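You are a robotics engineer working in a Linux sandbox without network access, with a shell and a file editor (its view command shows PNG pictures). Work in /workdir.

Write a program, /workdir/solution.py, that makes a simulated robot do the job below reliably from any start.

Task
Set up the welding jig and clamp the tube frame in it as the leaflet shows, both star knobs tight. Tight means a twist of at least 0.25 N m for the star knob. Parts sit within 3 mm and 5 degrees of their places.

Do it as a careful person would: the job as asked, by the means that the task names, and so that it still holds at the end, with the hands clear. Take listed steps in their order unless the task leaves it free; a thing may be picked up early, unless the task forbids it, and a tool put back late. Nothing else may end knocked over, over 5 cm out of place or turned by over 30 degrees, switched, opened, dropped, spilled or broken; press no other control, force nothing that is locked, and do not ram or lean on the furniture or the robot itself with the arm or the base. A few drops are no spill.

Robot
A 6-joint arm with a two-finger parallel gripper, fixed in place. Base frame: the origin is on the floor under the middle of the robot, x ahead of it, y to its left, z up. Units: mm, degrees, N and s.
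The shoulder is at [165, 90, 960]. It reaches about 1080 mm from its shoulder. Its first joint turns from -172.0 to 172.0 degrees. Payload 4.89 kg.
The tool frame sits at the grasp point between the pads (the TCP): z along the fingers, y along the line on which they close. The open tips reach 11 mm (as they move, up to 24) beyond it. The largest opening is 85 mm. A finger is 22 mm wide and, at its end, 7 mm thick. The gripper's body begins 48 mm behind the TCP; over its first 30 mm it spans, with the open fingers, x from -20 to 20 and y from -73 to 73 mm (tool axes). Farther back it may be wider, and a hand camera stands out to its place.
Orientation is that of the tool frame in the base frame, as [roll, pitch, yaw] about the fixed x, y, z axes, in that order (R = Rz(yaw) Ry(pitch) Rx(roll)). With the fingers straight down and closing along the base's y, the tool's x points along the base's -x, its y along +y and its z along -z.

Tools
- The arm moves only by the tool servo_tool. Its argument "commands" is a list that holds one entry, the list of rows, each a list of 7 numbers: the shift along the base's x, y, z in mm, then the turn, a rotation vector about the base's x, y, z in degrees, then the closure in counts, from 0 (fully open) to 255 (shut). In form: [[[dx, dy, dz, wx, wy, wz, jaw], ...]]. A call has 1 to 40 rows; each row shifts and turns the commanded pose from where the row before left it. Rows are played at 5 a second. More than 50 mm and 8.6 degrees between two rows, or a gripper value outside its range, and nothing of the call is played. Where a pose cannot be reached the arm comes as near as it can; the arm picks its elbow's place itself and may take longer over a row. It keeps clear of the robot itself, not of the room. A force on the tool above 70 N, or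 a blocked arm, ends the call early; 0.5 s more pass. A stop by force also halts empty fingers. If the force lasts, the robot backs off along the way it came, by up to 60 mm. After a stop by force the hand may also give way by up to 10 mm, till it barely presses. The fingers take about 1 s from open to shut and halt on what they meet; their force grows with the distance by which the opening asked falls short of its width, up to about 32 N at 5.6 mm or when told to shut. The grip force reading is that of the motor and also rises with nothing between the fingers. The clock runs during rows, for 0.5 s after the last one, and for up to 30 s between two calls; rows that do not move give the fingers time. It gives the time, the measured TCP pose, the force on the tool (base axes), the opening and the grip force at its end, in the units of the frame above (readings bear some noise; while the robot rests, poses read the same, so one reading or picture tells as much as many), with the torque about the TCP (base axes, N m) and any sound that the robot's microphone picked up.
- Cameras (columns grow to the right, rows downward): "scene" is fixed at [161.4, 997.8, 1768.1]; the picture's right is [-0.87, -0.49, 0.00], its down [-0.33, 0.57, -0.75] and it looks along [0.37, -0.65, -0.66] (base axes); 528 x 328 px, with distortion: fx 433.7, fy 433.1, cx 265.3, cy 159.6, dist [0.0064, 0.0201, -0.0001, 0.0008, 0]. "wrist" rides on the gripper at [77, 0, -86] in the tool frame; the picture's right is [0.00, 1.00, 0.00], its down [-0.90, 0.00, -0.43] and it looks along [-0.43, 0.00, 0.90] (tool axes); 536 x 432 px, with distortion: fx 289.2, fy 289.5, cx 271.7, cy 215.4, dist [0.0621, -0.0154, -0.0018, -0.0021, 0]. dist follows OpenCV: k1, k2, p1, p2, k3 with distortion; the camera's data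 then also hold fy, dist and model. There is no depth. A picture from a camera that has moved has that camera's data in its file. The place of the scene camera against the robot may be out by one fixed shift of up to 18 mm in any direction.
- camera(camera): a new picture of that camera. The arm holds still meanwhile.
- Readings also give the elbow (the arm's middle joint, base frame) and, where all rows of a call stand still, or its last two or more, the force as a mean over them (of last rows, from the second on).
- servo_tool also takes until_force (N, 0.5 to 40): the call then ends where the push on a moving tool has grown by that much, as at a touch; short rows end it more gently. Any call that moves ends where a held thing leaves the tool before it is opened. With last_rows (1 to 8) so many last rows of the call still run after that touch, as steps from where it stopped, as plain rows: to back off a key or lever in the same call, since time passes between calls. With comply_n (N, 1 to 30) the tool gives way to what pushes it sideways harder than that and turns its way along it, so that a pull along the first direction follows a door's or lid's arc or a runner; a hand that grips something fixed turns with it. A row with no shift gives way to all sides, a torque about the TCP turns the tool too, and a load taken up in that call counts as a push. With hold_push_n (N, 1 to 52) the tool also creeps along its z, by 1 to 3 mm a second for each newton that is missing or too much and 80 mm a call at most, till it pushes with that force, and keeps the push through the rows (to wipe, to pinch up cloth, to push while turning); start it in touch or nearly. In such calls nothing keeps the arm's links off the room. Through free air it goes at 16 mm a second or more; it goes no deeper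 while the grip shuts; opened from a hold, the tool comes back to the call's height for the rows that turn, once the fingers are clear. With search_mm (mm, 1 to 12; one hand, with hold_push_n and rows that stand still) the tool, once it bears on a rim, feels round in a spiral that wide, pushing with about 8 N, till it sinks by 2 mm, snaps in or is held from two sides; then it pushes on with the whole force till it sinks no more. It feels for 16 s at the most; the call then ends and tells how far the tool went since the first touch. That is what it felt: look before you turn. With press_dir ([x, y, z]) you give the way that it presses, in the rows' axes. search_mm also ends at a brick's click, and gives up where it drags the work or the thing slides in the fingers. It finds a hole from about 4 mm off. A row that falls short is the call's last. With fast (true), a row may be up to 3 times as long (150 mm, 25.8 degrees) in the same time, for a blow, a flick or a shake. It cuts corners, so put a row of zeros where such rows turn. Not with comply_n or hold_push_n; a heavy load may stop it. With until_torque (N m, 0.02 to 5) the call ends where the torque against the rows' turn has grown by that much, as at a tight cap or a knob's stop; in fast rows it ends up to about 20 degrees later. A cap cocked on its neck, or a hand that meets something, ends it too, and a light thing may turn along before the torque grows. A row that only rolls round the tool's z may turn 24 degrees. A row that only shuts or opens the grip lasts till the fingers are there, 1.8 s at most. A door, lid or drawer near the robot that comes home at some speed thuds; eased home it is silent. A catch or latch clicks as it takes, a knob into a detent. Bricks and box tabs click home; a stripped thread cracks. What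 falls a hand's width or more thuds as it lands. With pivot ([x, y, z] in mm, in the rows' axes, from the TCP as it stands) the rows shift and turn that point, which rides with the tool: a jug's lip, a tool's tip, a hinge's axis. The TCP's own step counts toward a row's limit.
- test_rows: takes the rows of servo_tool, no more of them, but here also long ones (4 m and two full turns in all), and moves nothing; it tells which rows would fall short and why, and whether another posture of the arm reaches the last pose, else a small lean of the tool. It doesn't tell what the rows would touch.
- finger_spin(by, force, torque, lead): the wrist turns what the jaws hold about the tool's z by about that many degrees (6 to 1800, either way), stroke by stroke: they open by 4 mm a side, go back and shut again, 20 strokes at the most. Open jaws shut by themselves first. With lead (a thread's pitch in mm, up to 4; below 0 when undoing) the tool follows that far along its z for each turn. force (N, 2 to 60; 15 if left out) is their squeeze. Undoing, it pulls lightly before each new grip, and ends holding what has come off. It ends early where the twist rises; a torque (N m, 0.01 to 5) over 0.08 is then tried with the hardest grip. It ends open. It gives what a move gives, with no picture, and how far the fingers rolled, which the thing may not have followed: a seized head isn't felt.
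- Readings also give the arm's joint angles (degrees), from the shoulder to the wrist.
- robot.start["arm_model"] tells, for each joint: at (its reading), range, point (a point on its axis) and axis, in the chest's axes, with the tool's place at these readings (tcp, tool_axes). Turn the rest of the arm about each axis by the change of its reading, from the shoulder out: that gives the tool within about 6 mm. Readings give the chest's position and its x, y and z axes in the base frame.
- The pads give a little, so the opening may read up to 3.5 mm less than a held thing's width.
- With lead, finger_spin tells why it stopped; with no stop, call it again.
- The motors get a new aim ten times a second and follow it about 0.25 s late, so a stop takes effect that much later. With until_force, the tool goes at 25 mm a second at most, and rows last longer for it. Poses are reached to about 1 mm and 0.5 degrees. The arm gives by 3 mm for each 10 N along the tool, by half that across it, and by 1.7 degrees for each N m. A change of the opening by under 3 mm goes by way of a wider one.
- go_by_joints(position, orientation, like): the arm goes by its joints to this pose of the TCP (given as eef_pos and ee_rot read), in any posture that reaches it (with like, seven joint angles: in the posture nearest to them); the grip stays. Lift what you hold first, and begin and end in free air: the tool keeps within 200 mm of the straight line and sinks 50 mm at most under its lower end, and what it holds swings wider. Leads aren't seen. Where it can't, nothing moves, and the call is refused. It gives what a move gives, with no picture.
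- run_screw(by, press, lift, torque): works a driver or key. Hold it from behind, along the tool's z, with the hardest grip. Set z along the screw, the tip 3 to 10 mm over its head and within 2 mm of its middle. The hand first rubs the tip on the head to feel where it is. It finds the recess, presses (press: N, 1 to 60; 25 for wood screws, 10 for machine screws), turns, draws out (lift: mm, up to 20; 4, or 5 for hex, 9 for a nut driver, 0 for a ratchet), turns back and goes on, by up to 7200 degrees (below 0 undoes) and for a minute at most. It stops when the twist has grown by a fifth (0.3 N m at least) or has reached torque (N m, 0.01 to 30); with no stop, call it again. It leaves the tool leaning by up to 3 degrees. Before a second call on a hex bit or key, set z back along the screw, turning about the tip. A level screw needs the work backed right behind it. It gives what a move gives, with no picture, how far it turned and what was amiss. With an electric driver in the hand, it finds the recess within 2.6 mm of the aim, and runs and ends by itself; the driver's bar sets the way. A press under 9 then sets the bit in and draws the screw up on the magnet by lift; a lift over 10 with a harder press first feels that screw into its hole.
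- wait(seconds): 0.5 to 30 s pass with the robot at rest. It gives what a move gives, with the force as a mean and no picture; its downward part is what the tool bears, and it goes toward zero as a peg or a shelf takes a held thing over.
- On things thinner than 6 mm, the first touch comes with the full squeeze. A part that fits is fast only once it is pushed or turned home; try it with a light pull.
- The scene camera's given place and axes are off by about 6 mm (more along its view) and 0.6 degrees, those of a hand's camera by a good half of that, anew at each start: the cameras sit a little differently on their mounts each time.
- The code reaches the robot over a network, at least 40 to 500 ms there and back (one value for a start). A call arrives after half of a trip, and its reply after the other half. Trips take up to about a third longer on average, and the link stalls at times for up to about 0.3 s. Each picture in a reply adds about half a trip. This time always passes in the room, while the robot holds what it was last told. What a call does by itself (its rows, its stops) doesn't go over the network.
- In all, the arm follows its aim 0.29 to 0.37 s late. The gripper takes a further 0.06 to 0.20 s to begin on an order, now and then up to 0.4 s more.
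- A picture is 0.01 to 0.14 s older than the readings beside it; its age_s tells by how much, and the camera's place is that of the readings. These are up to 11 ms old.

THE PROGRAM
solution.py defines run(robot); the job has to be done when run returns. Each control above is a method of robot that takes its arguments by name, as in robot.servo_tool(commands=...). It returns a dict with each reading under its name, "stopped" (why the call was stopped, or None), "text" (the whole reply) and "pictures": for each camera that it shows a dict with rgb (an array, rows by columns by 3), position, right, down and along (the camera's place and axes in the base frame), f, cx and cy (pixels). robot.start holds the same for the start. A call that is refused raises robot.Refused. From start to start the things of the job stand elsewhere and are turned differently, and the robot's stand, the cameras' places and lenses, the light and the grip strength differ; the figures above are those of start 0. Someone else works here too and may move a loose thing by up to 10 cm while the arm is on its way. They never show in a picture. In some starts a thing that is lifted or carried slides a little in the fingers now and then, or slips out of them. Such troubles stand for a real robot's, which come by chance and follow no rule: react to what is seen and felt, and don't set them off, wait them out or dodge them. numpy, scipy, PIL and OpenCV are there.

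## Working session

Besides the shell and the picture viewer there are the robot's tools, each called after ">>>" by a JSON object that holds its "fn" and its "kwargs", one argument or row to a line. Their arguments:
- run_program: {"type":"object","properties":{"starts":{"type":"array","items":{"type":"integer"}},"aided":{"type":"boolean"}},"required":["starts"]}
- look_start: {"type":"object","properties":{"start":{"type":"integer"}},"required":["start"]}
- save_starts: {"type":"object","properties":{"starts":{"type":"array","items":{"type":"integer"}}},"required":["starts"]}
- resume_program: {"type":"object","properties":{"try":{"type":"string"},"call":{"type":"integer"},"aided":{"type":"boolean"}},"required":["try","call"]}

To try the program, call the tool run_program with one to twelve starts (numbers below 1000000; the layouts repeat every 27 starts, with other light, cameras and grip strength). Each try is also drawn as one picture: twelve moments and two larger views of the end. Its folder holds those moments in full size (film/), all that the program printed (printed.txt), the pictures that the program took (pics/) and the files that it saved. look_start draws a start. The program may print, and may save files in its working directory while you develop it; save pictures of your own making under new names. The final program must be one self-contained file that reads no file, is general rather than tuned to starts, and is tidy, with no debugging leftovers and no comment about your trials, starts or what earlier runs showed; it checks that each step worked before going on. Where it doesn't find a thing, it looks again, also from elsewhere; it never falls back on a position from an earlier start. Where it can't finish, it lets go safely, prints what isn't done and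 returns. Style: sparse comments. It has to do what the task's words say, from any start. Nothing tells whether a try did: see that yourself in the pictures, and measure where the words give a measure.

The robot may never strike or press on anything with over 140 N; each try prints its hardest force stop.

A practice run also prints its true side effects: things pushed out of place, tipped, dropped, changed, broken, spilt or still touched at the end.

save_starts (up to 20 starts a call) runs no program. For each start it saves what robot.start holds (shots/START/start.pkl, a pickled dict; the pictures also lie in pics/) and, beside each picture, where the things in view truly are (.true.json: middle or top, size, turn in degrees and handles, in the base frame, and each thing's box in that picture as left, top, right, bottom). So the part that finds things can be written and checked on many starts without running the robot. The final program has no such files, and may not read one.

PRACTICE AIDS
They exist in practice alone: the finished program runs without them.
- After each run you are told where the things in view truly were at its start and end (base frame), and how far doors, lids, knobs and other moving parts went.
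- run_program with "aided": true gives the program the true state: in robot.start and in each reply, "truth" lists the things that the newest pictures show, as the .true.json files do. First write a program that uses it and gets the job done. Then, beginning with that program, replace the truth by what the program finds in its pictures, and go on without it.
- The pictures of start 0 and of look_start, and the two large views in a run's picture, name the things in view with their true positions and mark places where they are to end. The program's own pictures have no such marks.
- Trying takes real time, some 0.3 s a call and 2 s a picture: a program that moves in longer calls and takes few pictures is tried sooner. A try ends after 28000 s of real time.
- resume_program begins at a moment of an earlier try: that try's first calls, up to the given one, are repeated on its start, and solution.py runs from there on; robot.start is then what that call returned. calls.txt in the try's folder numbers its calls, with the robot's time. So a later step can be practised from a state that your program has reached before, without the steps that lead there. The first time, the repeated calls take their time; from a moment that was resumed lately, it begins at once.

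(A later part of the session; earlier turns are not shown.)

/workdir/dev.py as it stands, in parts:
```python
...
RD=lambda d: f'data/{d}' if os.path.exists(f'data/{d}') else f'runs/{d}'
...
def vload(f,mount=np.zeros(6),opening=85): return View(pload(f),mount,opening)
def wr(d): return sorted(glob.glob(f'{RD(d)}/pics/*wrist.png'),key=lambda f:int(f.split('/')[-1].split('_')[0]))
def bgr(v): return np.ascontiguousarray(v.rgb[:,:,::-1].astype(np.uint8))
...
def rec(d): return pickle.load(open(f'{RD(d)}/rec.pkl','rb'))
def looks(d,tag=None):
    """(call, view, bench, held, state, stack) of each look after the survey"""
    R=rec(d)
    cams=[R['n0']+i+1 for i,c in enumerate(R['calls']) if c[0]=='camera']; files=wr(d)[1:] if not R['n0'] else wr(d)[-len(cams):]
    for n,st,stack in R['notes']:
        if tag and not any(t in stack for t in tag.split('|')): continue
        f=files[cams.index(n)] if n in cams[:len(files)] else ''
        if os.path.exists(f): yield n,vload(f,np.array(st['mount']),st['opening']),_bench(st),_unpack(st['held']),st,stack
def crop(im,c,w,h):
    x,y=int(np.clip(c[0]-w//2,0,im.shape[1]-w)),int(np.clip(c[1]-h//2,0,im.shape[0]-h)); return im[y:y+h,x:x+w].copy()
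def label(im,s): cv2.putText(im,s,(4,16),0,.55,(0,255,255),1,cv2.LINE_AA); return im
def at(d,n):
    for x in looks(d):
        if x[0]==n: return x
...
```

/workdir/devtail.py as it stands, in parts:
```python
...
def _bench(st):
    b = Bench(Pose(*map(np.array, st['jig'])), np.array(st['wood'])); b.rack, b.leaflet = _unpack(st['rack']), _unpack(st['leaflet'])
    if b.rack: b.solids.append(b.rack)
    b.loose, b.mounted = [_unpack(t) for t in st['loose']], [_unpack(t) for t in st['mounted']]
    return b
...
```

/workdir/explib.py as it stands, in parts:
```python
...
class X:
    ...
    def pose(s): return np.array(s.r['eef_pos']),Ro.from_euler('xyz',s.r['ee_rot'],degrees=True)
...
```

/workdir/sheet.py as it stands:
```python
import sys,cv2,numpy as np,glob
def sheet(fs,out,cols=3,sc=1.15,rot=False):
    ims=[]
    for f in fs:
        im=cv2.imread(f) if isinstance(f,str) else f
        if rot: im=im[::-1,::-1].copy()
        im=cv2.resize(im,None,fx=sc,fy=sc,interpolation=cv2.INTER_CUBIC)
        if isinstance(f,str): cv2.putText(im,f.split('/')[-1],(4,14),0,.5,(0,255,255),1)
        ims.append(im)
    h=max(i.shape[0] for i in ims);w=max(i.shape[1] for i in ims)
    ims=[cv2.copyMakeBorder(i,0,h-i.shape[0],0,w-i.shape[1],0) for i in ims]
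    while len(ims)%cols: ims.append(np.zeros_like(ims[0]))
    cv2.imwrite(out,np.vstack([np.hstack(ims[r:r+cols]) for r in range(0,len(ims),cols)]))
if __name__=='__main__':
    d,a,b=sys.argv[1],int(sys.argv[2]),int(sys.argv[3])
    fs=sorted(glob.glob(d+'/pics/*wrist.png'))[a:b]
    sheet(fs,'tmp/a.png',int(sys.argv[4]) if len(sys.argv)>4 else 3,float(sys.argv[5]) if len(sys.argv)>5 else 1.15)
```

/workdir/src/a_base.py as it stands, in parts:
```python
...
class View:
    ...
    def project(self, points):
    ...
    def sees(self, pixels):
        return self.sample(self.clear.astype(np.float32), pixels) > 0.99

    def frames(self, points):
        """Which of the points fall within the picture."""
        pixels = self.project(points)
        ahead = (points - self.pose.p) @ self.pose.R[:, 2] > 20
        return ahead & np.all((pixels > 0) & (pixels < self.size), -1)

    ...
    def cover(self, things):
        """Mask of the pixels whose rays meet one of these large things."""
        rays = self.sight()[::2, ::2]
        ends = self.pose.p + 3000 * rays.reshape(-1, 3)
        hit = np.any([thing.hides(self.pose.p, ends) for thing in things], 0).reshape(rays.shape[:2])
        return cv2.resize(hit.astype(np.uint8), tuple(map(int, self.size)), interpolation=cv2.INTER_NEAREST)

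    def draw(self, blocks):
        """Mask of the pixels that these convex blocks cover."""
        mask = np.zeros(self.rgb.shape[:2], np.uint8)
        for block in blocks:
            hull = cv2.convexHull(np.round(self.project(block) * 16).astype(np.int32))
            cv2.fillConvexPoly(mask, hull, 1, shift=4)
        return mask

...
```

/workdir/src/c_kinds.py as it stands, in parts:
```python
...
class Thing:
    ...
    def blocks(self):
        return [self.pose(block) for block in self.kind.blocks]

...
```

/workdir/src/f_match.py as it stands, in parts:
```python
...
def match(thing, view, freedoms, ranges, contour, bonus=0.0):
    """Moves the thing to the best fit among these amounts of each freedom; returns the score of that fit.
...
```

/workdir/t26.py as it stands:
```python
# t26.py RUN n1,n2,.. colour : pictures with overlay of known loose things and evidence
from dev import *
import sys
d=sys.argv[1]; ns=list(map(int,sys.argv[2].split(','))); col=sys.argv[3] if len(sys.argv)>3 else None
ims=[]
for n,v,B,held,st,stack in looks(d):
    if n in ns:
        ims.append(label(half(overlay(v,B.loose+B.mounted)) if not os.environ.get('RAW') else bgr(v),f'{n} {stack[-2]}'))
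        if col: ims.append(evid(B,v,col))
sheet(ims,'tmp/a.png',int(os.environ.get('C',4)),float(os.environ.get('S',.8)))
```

View /workdir/tmp/a.png

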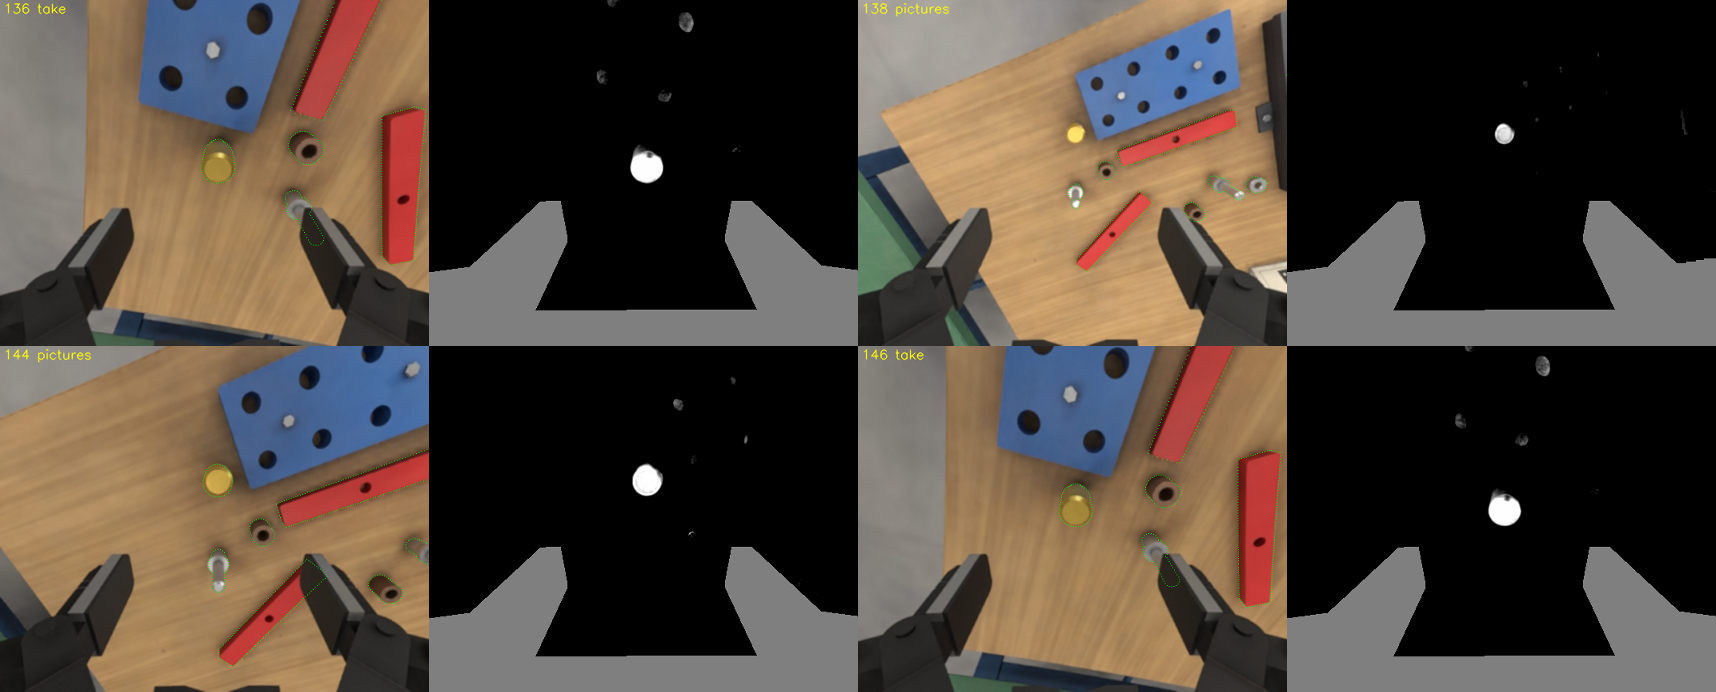

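```bash
cd /workdir && grep -E '^(43[6-9]|44[0-4]) (>|<|!|cam)' runs/014_start20/log.txt | cut -c1-160;  grep -E '^(41[4-9]|42[0-3]) (>|<|!|cam)' runs/014_start21/log.txt | cut -c1-160; rm -f tmp/a.png; RAW=1 python t26.py 014_start20 440,442,444,404 steel; mv tmp/a.png tmp/b.png; RAW=1 python t26.py 014_start21 417,419,421,423 steel; python -c "
import cv2,numpy as np
cv2.imwrite('tmp/a.png',np.vstack([cv2.imread('tmp/b.png'),cv2.imread('tmp/a.png')]))"
```

```text
436 cam
438 cam
438 < observe [locating pin@[711.4, 7.6, 781.7]ax[-0.13, -0.98, -0.12]q0.68]
438 > study locating pin@[711.4, 7.6, 781.7]ax[-0.13, -0.98, -0.12]q0.68
440 cam
442 cam
444 cam
444 < observe [locating pin@[654.7, 403.6, 749.7]ax[0.24, -0.96, -0.12]q0.61]
444 > mount locating pin [0.0, 100.0, -20.0]
444 > choose locating pin [749.4, 99.7, 751.9]
444 < choose locating pin@[570.3, -482.5, 772.9]q1.00
444 > take locating pin@[570.3, -482.5, 772.9]q1.00 [749.4, 99.7, 751.9]
444 > inspect locating pin@[570.3, -482.5, 772.9]q1.00 [568.3, -479.0, 885.9]
414 ! insert injected drop
414 ! mount injected drop
414 > recover
415 > search stop pin
415 > search long tube
415 > search short tube
415 > search locating pin
415 > search hinge barrel
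415 > search bridge clamp
415 > search washer
417 cam
417 < observe [washer@[635.1, -345.2, 784.3]ax[-0.7, 0.71, 0.0]q1.00]
417 > study washer@[635.1, -345.2, 784.3]ax[-0.7, 0.71, 0.0]q1.00
419 cam
421 cam
423 cam
423 < observe [washer@[1046.3, -1.1, 752.3]ax[-0.51, 0.86, 0.0]q0.82, washer@[963.5, 174.4, 745.3]q0.73, washer@[995.7, 75.6, 752.3]ax[-0.7, 0.71, 0.0]q0.69]
423 > mount washer [0.0, 50.0, 37.0]
423 > choose washer [636.4, -211.4, 809.3]
423 < choose washer@[470.5, -524.1, 745.3]q0.87
423 > take washer@[470.5, -524.1, 745.3]q0.87 [636.4, -211.4, 809.3]
423 > inspect washer@[470.5, -524.1, 745.3]q0.87 [470.5, -524.1, 843.3]
```

View /workdir/tmp/a.png

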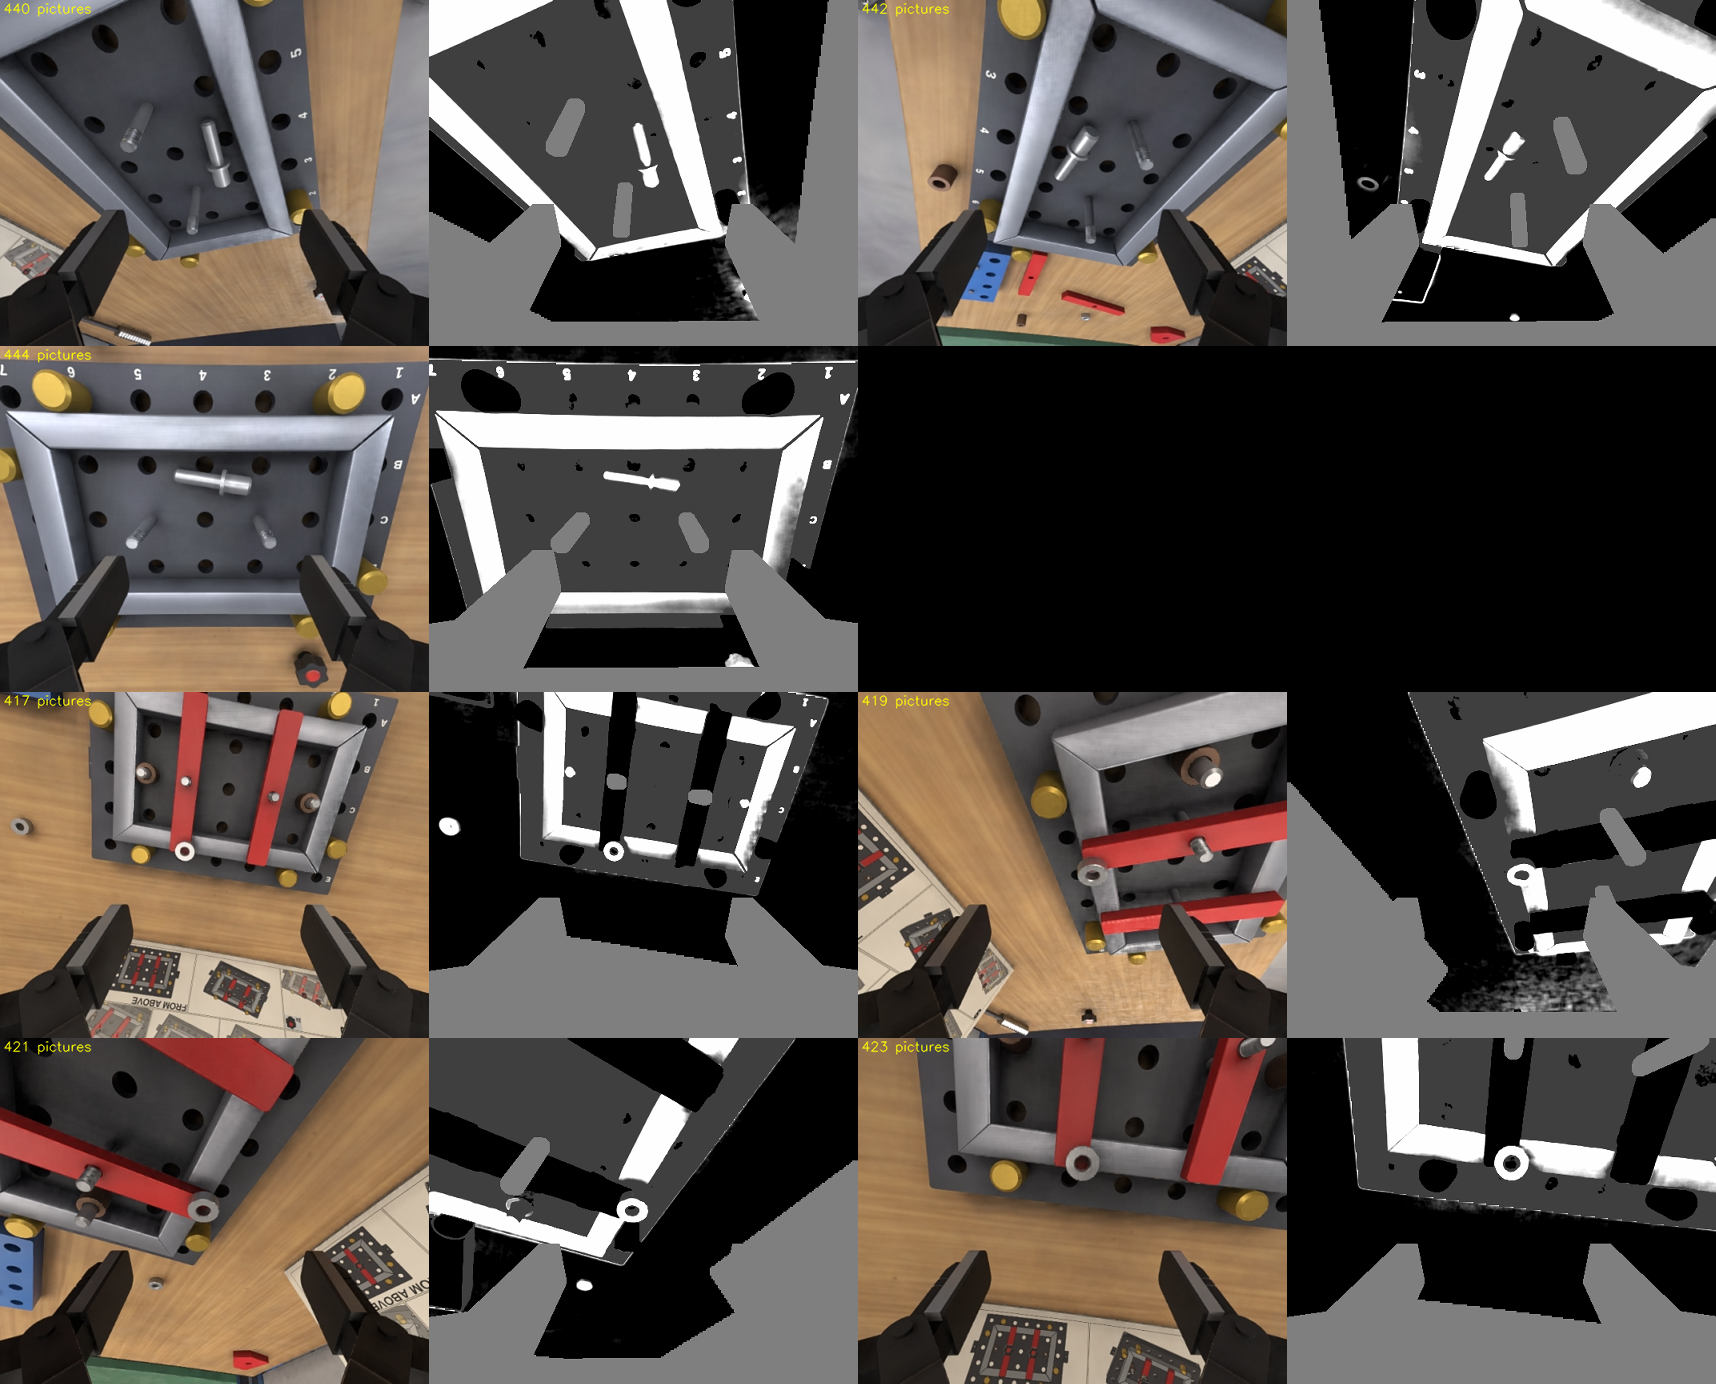

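```bash
cd /workdir && awk '$1>=335 && $1<=360' runs/014_start15/log.txt | grep -v ' cam' | cut -c1-190 | head -48; rm -f tmp/a.png; RAW=1 C=4 python t26.py 014_start15 337,339,347,348,349,350,356,358,360
```

```text
335 < jig_offset [-0.01, -0.27, 0.0]
335 < seat_on_jig 0.88
335 < measure True
335 > errors short tube@[302.4, 619.3, 784.5]
335 < errors [1.81, 0.08]
335 > mount short tube [-0.0, -125.0, 0.0]
335 > choose short tube [489.8, 445.8, 772.0]
335 > free [short tube@[137.5, 800.4, 752.5]ax[-0.55, 0.83, 0.0]q1.00] [489.8, 445.8, 772.0]
335 > shift short tube@[137.5, 800.4, 752.5]ax[-0.55, 0.83, 0.0]q1.00 [64.9, 660.7, 752.1]
335 > take short tube@[137.5, 800.4, 752.5]ax[-0.55, 0.83, 0.0]q1.00 [64.9, 660.7, 752.1]
335 > inspect short tube@[137.5, 800.4, 752.5]ax[-0.55, 0.83, 0.0]q1.00 [100.0, 775.6, 958.5]
336 servo n8 d[-168.3, 189.6, -25.4] j1  -> t669 [100.7, 776.5, 958.8] [-179.9, 0.0, -146.6] F[0.1, -0.4, 0.4] M[-0.03, 0.0, 0.02] o85.2 
337 < observe []
337 > inspect short tube@[137.0, 799.8, 752.5]ax[-0.55, 0.83, 0.0]q1.00 [137.0, 799.8, 848.5]
338 servo n5 d[36.7, 23.9, -110.4] j1  -> t672 [137.2, 801.9, 847.6] [179.9, 0.1, -146.6] F[0.0, 1.2, -0.4] M[-0.02, 0.06, 0.01] o85.2 
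339 < observe []
339 > grip short tube@[137.2, 799.9, 752.5]ax[-0.55, 0.84, 0.0]q1.00 plan(c7.9 t0,55 w25X o39,33)
340 servo n3 d[0.0, -0.8, 0.2] j137  -> t676 [137.4, 801.0, 847.8] [179.9, 0.1, -146.6] F[0.0, 0.3, 0.2] M[0.02, -0.02, -0.03] o39.1 
341 servo n15 d[-0.1, -0.4, -74.9] j137 until_force=6 -> t679 [136.2, 800.3, 774.4] [179.9, 0.1, -146.6] F[-0.4, -0.9, -0.9] M[-0.02, -0.03, -0.01] o39.1 
342 servo n2 d[0.9, -0.1, -1.4] j137  -> t680 [137.6, 800.4, 772.0] [179.9, 0.1, -146.6] F[-0.5, 0.8, 0.0] M[0.0, -0.01, 0.01] o39.1 
343 servo n2 d[0.0, 0.0, 0.0] j253  -> t682 [137.7, 800.4, 772.2] [-179.7, -0.2, -146.6] F[0.3, -0.3, 0.7] M[0.05, -0.04, 0.03] o24.9 
343 < grip True
343 < take plan(c7.9 t0,55 w25X o39,33)
343 > set_down plan(c7.9 t0,55 w25X o39,33)
344 servo n24 d[-81.5, -144.4, 32.0] j253  -> t688 [57.2, 655.3, 802.6] [-125.1, 0.0, -60.3] F[-0.5, 0.2, -1.0] M[-0.04, 0.01, -0.02] o24.9 
344 > aim_load plan(c7.9 t0,55 w25X o39,33)
345 < jig_offset [0.0, 0.0, 0.0]
345 < aim_load [56.6, 656.5, 773.9]
345 > lower [56.6, 656.5, 773.9] 6 0
346 servo n3 d[-0.2, 1.2, -23.8] j253 until_force=8 -> t689 [55.6, 657.0, 779.2] [-124.6, 0.0, -59.9] F[0.1, 0.5, -1.9] M[-0.02, 0.02, -0.01] o24.9 
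347 servo n2 d[0.9, -0.2, 0.3] j253  -> t690 [57.0, 657.3, 779.4] [-125.2, 0.2, -59.9] F[0.6, 0.0, -1.5] M[-0.02, -0.01, 0.0] o24.9 
348 servo n2 d[-0.5, -0.5, 0.1] j253  -> t692 [56.9, 656.4, 779.9] [-124.8, 0.0, -60.4] F[-0.5, -0.5, -1.2] M[0.01, -0.02, 0.05] o24.9 
349 servo n2 d[-0.4, 0.4, -0.4] j253  -> t693 [57.1, 656.5, 779.6] [-125.1, -0.5, -59.9] F[-0.5, -0.2, -1.4] M[0.0, 0.0, 0.01] o24.9 
350 servo n2 d[-0.6, 0.3, -0.1] j253  -> t694 [56.0, 656.6, 779.4] [-125.3, 0.3, -59.9] F[-0.2, -0.7, -1.3] M[0.0, 0.01, 0.04] o24.9 
351 servo n3 d[0.5, 0.2, -5.9] j253 until_force=8 -> t695 [56.3, 657.2, 773.4] [-124.9, 0.1, -59.9] F[0.5, 1.0, -2.0] M[-0.01, 0.03, 0.02] o24.9 
351 < lower -0.08
352 servo n2 d[0.0, 0.0, 0.0] j155  -> t696 [56.3, 657.2, 773.5] [-124.9, 0.1, -59.9] F[1.2, -0.1, -0.1] M[0.01, -0.02, 0.0] o33.1 
353 servo n3 d[-21.3, -12.3, 17.2] j155  -> t698 [35.5, 645.0, 790.1] [-124.9, 0.1, -59.9] F[-0.5, -0.1, -0.3] M[-0.01, -0.01, -0.03] o33.1 
354 servo n2 d[-31.9, -18.5, 25.8] j155  -> t699 [4.0, 625.9, 815.5] [-124.8, 0.1, -59.9] F[-0.6, -0.4, -1.0] M[-0.01, -0.03, -0.05] o33.1 
354 < set_down short tube@[71.1, 664.2, 762.4]ax[0.5, 0.29, 0.82]
354 > study short tube@[71.1, 664.2, 762.4]ax[0.5, 0.29, 0.82]
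355 servo n12 d[119.6, -10.2, 134.2] j1  -> t702 [124.1, 616.5, 950.7] [-179.8, 16.3, -43.1] F[0.8, 0.0, 0.9] M[0.02, -0.01, 0.0] o84.9 
357 servo n20 d[-124.0, 52.1, -0.4] j1  -> t707 [-1.7, 669.2, 950.6] [179.8, 16.4, 177.1] F[-0.7, 0.7, 0.0] M[0.0, -0.02, 0.05] o84.9 
359 servo n12 d[79.9, 14.6, 10.5] j1  -> t710 [79.5, 684.4, 962.6] [179.8, -7.5, -112.9] F[0.8, -0.5, 0.5] M[-0.02, -0.04, -0.04] o84.9 
360 < observe [short tube@[83.6, 672.1, 752.5]ax[0.86, 0.51, 0.0]q1.00]
360 > free [short tube@[83.6, 672.1, 752.5]ax[0.86, 0.51, 0.0]q1.00] [489.8, 445.8, 772.0]
360 > shift short tube@[83.6, 672.1, 752.5]ax[0.86, 0.51, 0.0]q1.00 [64.9, 660.7, 752.1]
360 > take short tube@[83.6, 672.1, 752.5]ax[0.86, 0.51, 0.0]q1.00 [64.9, 660.7, 752.1]
```

View /workdir/tmp/a.png

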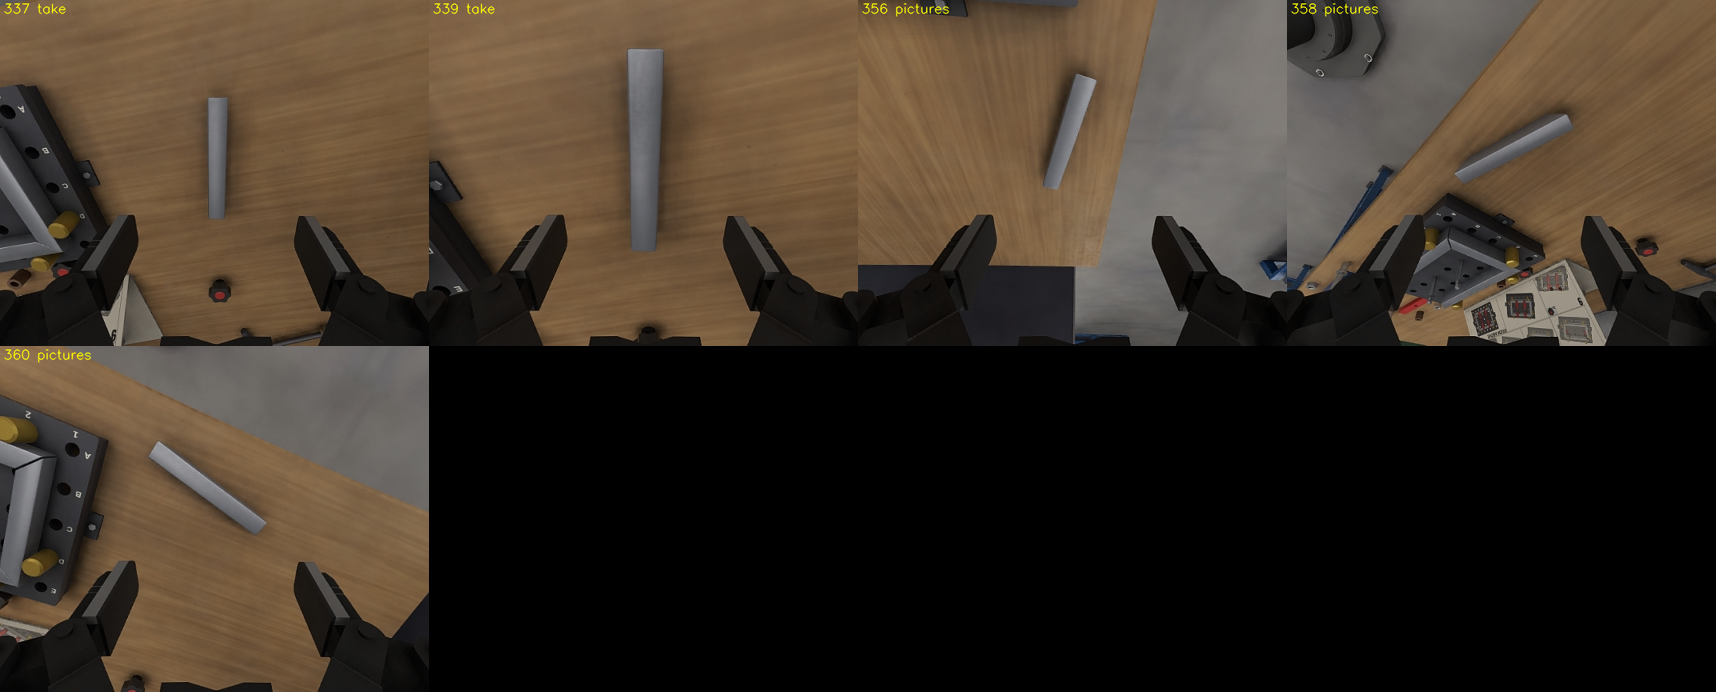

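```bash
cd /workdir && grep -E '^(68[8-9]|69[0-9]|82[0-9]|83[0-9]) (>|<|!|cam)' runs/014_start13/log.txt | grep -v search | cut -c1-160 | head -30;  grep -E '^(20[0-9]|21[0-2]) (>|<|!|cam)' runs/014_start19/log.txt | cut -c1-160; rm -f tmp/a.png; RAW=1 python t26.py 014_start13 691,826 knob; mv tmp/a.png tmp/b.png; RAW=1 python t26.py 014_start19 205,207,209,211 steel; python -c "
import cv2,numpy as np
cv2.imwrite('tmp/a.png',np.vstack([cv2.imread('tmp/b.png'),cv2.imread('tmp/a.png')]))"
```

```text
688 ! insert injected drop
688 ! mount injected drop
688 > recover
692 cam
692 < observe []
694 cam
696 cam
698 cam
822 > true_up star knob@[700.3, 0.6, 832.2] 1.60
822 > measure star knob@[700.3, 0.6, 832.2]
824 cam
824 < jig_offset [-0.23, -0.18, 0.0]
824 < seat_on_jig 0.82
824 < measure True
824 > errors star knob@[700.3, 0.6, 831.2]
824 < errors [0.00, 0.00]
824 > mount star knob [0.0, -50.0, 47.0]
824 > choose star knob [700.3, -99.4, 819.2]
824 > free [star knob@[817.7, -23.3, 790.2]ax[0.84, 0.54, 0.0]q0.90] [700.3, -99.4, 819.2]
824 > shift star knob@[817.7, -23.3, 790.2]ax[0.84, 0.54, 0.0]q0.90 [643.8, 241.9, 758.2]
824 > take star knob@[817.7, -23.3, 790.2]ax[0.84, 0.54, 0.0]q0.90 [643.8, 241.9, 758.2]
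824 > inspect star knob@[817.7, -23.3, 790.2]ax[0.84, 0.54, 0.0]q0.90 [823.6, -19.5, 879.6]
826 cam
826 < observe []
826 ! inspect the star knob is no longer where it was
826 ! take the star knob is no longer where it was
826 ! shift the star knob is no longer where it was
826 ! free the star knob is no longer where it was
826 ! choose the star knob is no longer where it was
826 ! mount the star knob is no longer where it was
202 ! insert injected drop
202 ! mount injected drop
202 > recover
203 > search stop pin
203 > search long tube
205 cam
205 < observe [long tube@[711.5, 97.6, 784.8]ax[-0.59, 0.81, 0.0]q0.87, locating pin@[861.4, 188.0, 750.1]ax[0.71, 0.69, -0.12]q0.80]
205 > study long tube@[711.5, 97.6, 784.8]ax[-0.59, 0.81, 0.0]q0.87
207 cam
209 cam
212 cam
212 < observe []
```

View /workdir/tmp/a.png

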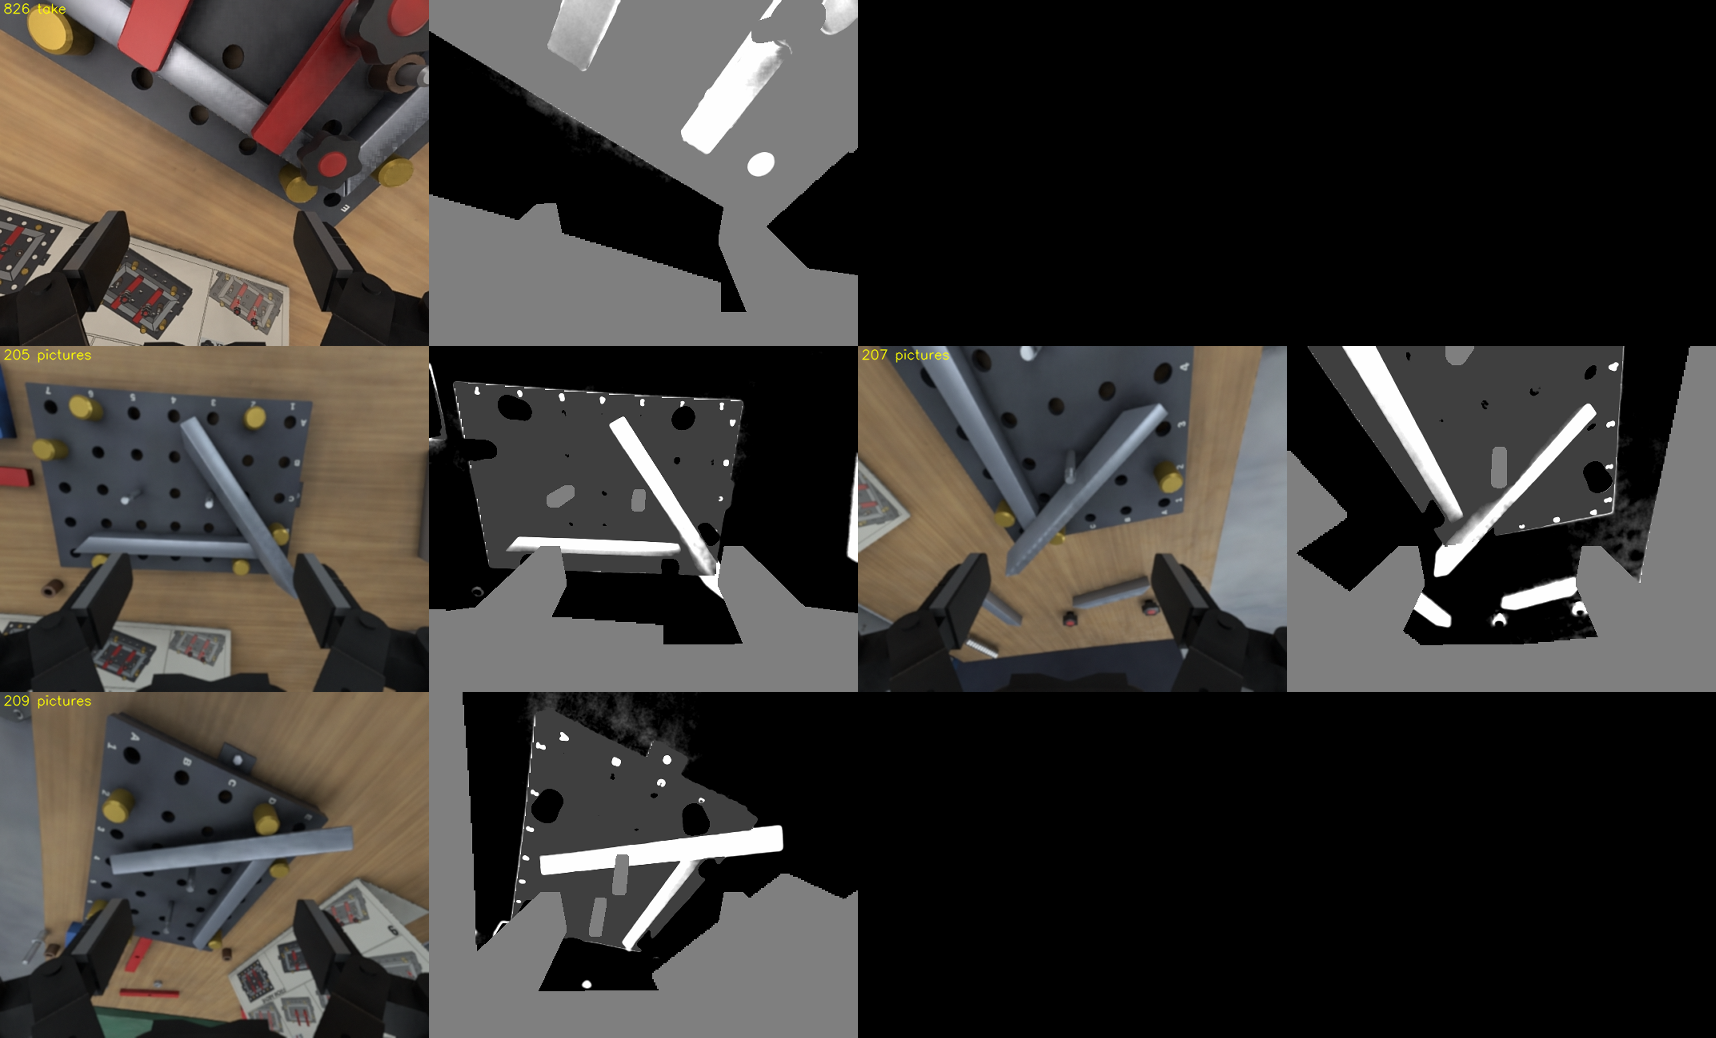

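```bash
cd /workdir && cat >> dev.py <<'E'

import re
def events(d):
    """each observe call of a run: dict(n, what, views (lazy), bench (lazy), target, result)"""
    R=rec(d); cams=[R['n0']+i+1 for i,c in enumerate(R['calls']) if c[0]=='camera']; files=dict(zip(cams,wr(d)[1:]))
    notes={n:(st,stack) for n,st,stack in R['notes']}
    out=[];pend=[];ctx=None
    for l in open(RD(d)+'/log.txt'):
        n,_,r=l.strip().partition(' ')
        if not n.isdigit(): continue
        n=int(n)
        if r.startswith(('> study','> inspect','> search')): ctx=r[2:]; pend=[]
        elif r=='cam': pend.append(n)
        elif r.startswith('< observe') and pend and pend[-1] in notes:
            what=ctx.split()[0]; m=re.match(r'\w+ ([a-z ]+)@\[([^\]]*)\]',ctx)
            out.append(dict(d=d,n=n,what=what,cams=[(k,files[k],notes[k][0]) for k in pend if k in notes],target=m and (m[1],np.array(eval(m[2]))),result=r[10:]))
            pend=[]
            if what=='study': ctx='search'
    return out
def setup(e):
    V=[vload(f,np.array(st['mount']),st['opening']) for _,f,st in e['cams']]; B=_bench(e['cams'][-1][2]); focus=None
    if e['target']:
        c=[t for t in B.loose if t.kind.name==e['target'][0] and np.linalg.norm(t.centre-e['target'][1])<1]
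        if c: focus=c[0]
        if c and e['what']=='study': B.loose.remove(focus)
    return V,B,focus
def event(d,n): return next(e for e in events(d) if e['n']==n)
E
cat > t27.py <<'E'
from dev import *
import collections
c=collections.Counter()
for d in sorted(glob.glob('runs/014_*')):
    for e in events(d[5:]): c[d[14:],e['what']]+=1
print(c)
ims=[]
for n,v,B,held,st,stack in looks('014_start13'):
    p=np.array([795,25,810.])
    if n>690 and v.frames(p[None])[0] and v.sees(v.project(p[None]))[0] and np.linalg.norm(v.pose.p-p)<380 and len(ims)<10:
        ims.append(label(cv2.resize(crop(bgr(v),v.project(p),110,110),None,fx=3,fy=3,interpolation=cv2.INTER_CUBIC),str(n)))
sheet(ims,'tmp/a.png',5,1)
E
rm -f tmp/a.png; python t27.py
```

```text
Counter({('15', 'inspect'): 96, ('20', 'search'): 47, ('15', 'study'): 41, ('16', 'inspect'): 40, ('13', 'inspect'): 39, ('21', 'search'): 38, ('11', 'inspect'): 36, ('14', 'inspect'): 35, ('21', 'inspect'): 33, ('6', 'inspect'): 33, ('5', 'inspect'): 30, ('17', 'inspect'): 28, ('20', 'inspect'): 28, ('13', 'search'): 23, ('20', 'study'): 23, ('15', 'search'): 20, ('19', 'search'): 20, ('18', 'inspect'): 14, ('21', 'study'): 12, ('16', 'study'): 11, ('19', 'inspect'): 10, ('18', 'study'): 9, ('11', 'study'): 8, ('13', 'study'): 8, ('6', 'study'): 8, ('16', 'search'): 6, ('6', 'search'): 6, ('14', 'study'): 5, ('19', 'study'): 5, ('5', 'study'): 4, ('11', 'search'): 3, ('14', 'search'): 2, ('17', 'study'): 2, ('18', 'search'): 1})
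```

View /workdir/tmp/a.png

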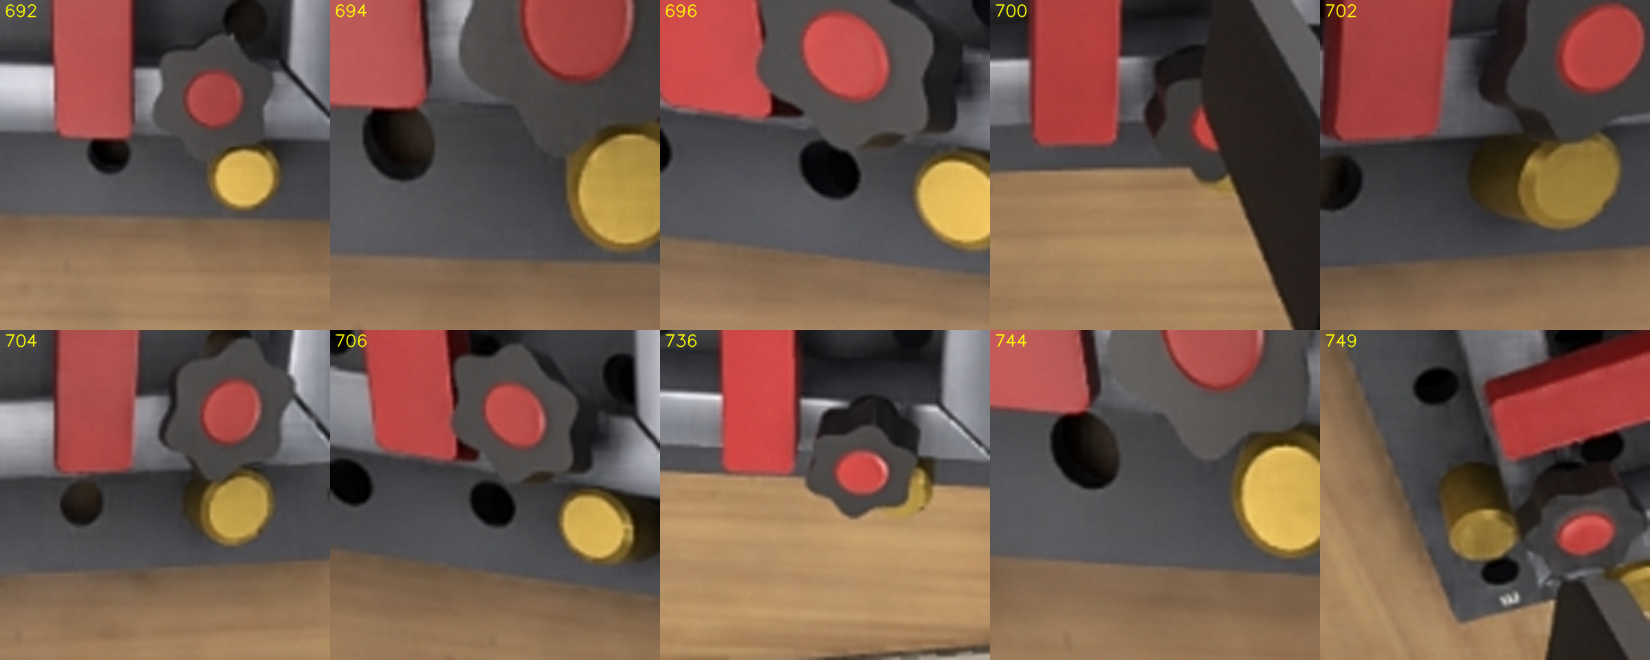

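```bash
cd /workdir && cat > t28.py <<'E'
from dev import *
ims=[]
for d,n,p in (('014_start13',692,(780,30,810)),('014_start20',444,(711,7,781)),('014_start20',440,(711,7,781)),('014_start21',419,(629,-337,814)),('014_start19',207,(719,97,799)),('014_start6',344,(600,-207,782)),('014_start11',390,(760,-88,783))):
    _,v,B,*_=at(d,n); c=v.project(np.array(p,float))
    rgb=cv2.GaussianBlur(v.rgb,(0,0),1.0)+4
    warm=np.log(rgb[...,0]/rgb[...,2]); sh=np.log(rgb.mean(2))
    m=(v.cover([B.plate])*v.clear*(1-v.draw([b for t in B.mounted for b in t.blocks()])))>0
    w0,s0=np.median(warm[m]),np.median(sh[m]); print(d,round(w0,3),round(np.exp(s0)),np.percentile(warm[m]-w0,[10,25,75,90]).round(3))
    g=lambda x:cv2.cvtColor(np.clip(x,0,255).astype(np.uint8),cv2.COLOR_GRAY2BGR)
    ims.append(np.vstack([crop(x,c,240,240) for x in (bgr(v),g(100+(warm-w0)*800),g(110+(sh-s0)*200))]))
sheet(ims,'tmp/a.png',7,1)
E
rm -f tmp/a.png; python t28.py
```

```text
014_start13 -0.035 74 [-0.038 -0.015  0.023  0.191]
014_start20 -0.097 87 [-0.025 -0.013  0.014  0.066]
014_start20 -0.103 69 [-0.024 -0.012  0.015  0.046]
014_start21 0.034 60 [-0.02  -0.012  0.019  0.092]
014_start19 -0.185 70 [-0.023 -0.012  0.012  0.034]
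014_start6 -0.106 69 [-0.023 -0.013  0.014  0.062]
014_start11 -0.077 58 [-0.029 -0.016  0.015  0.07 ]
```

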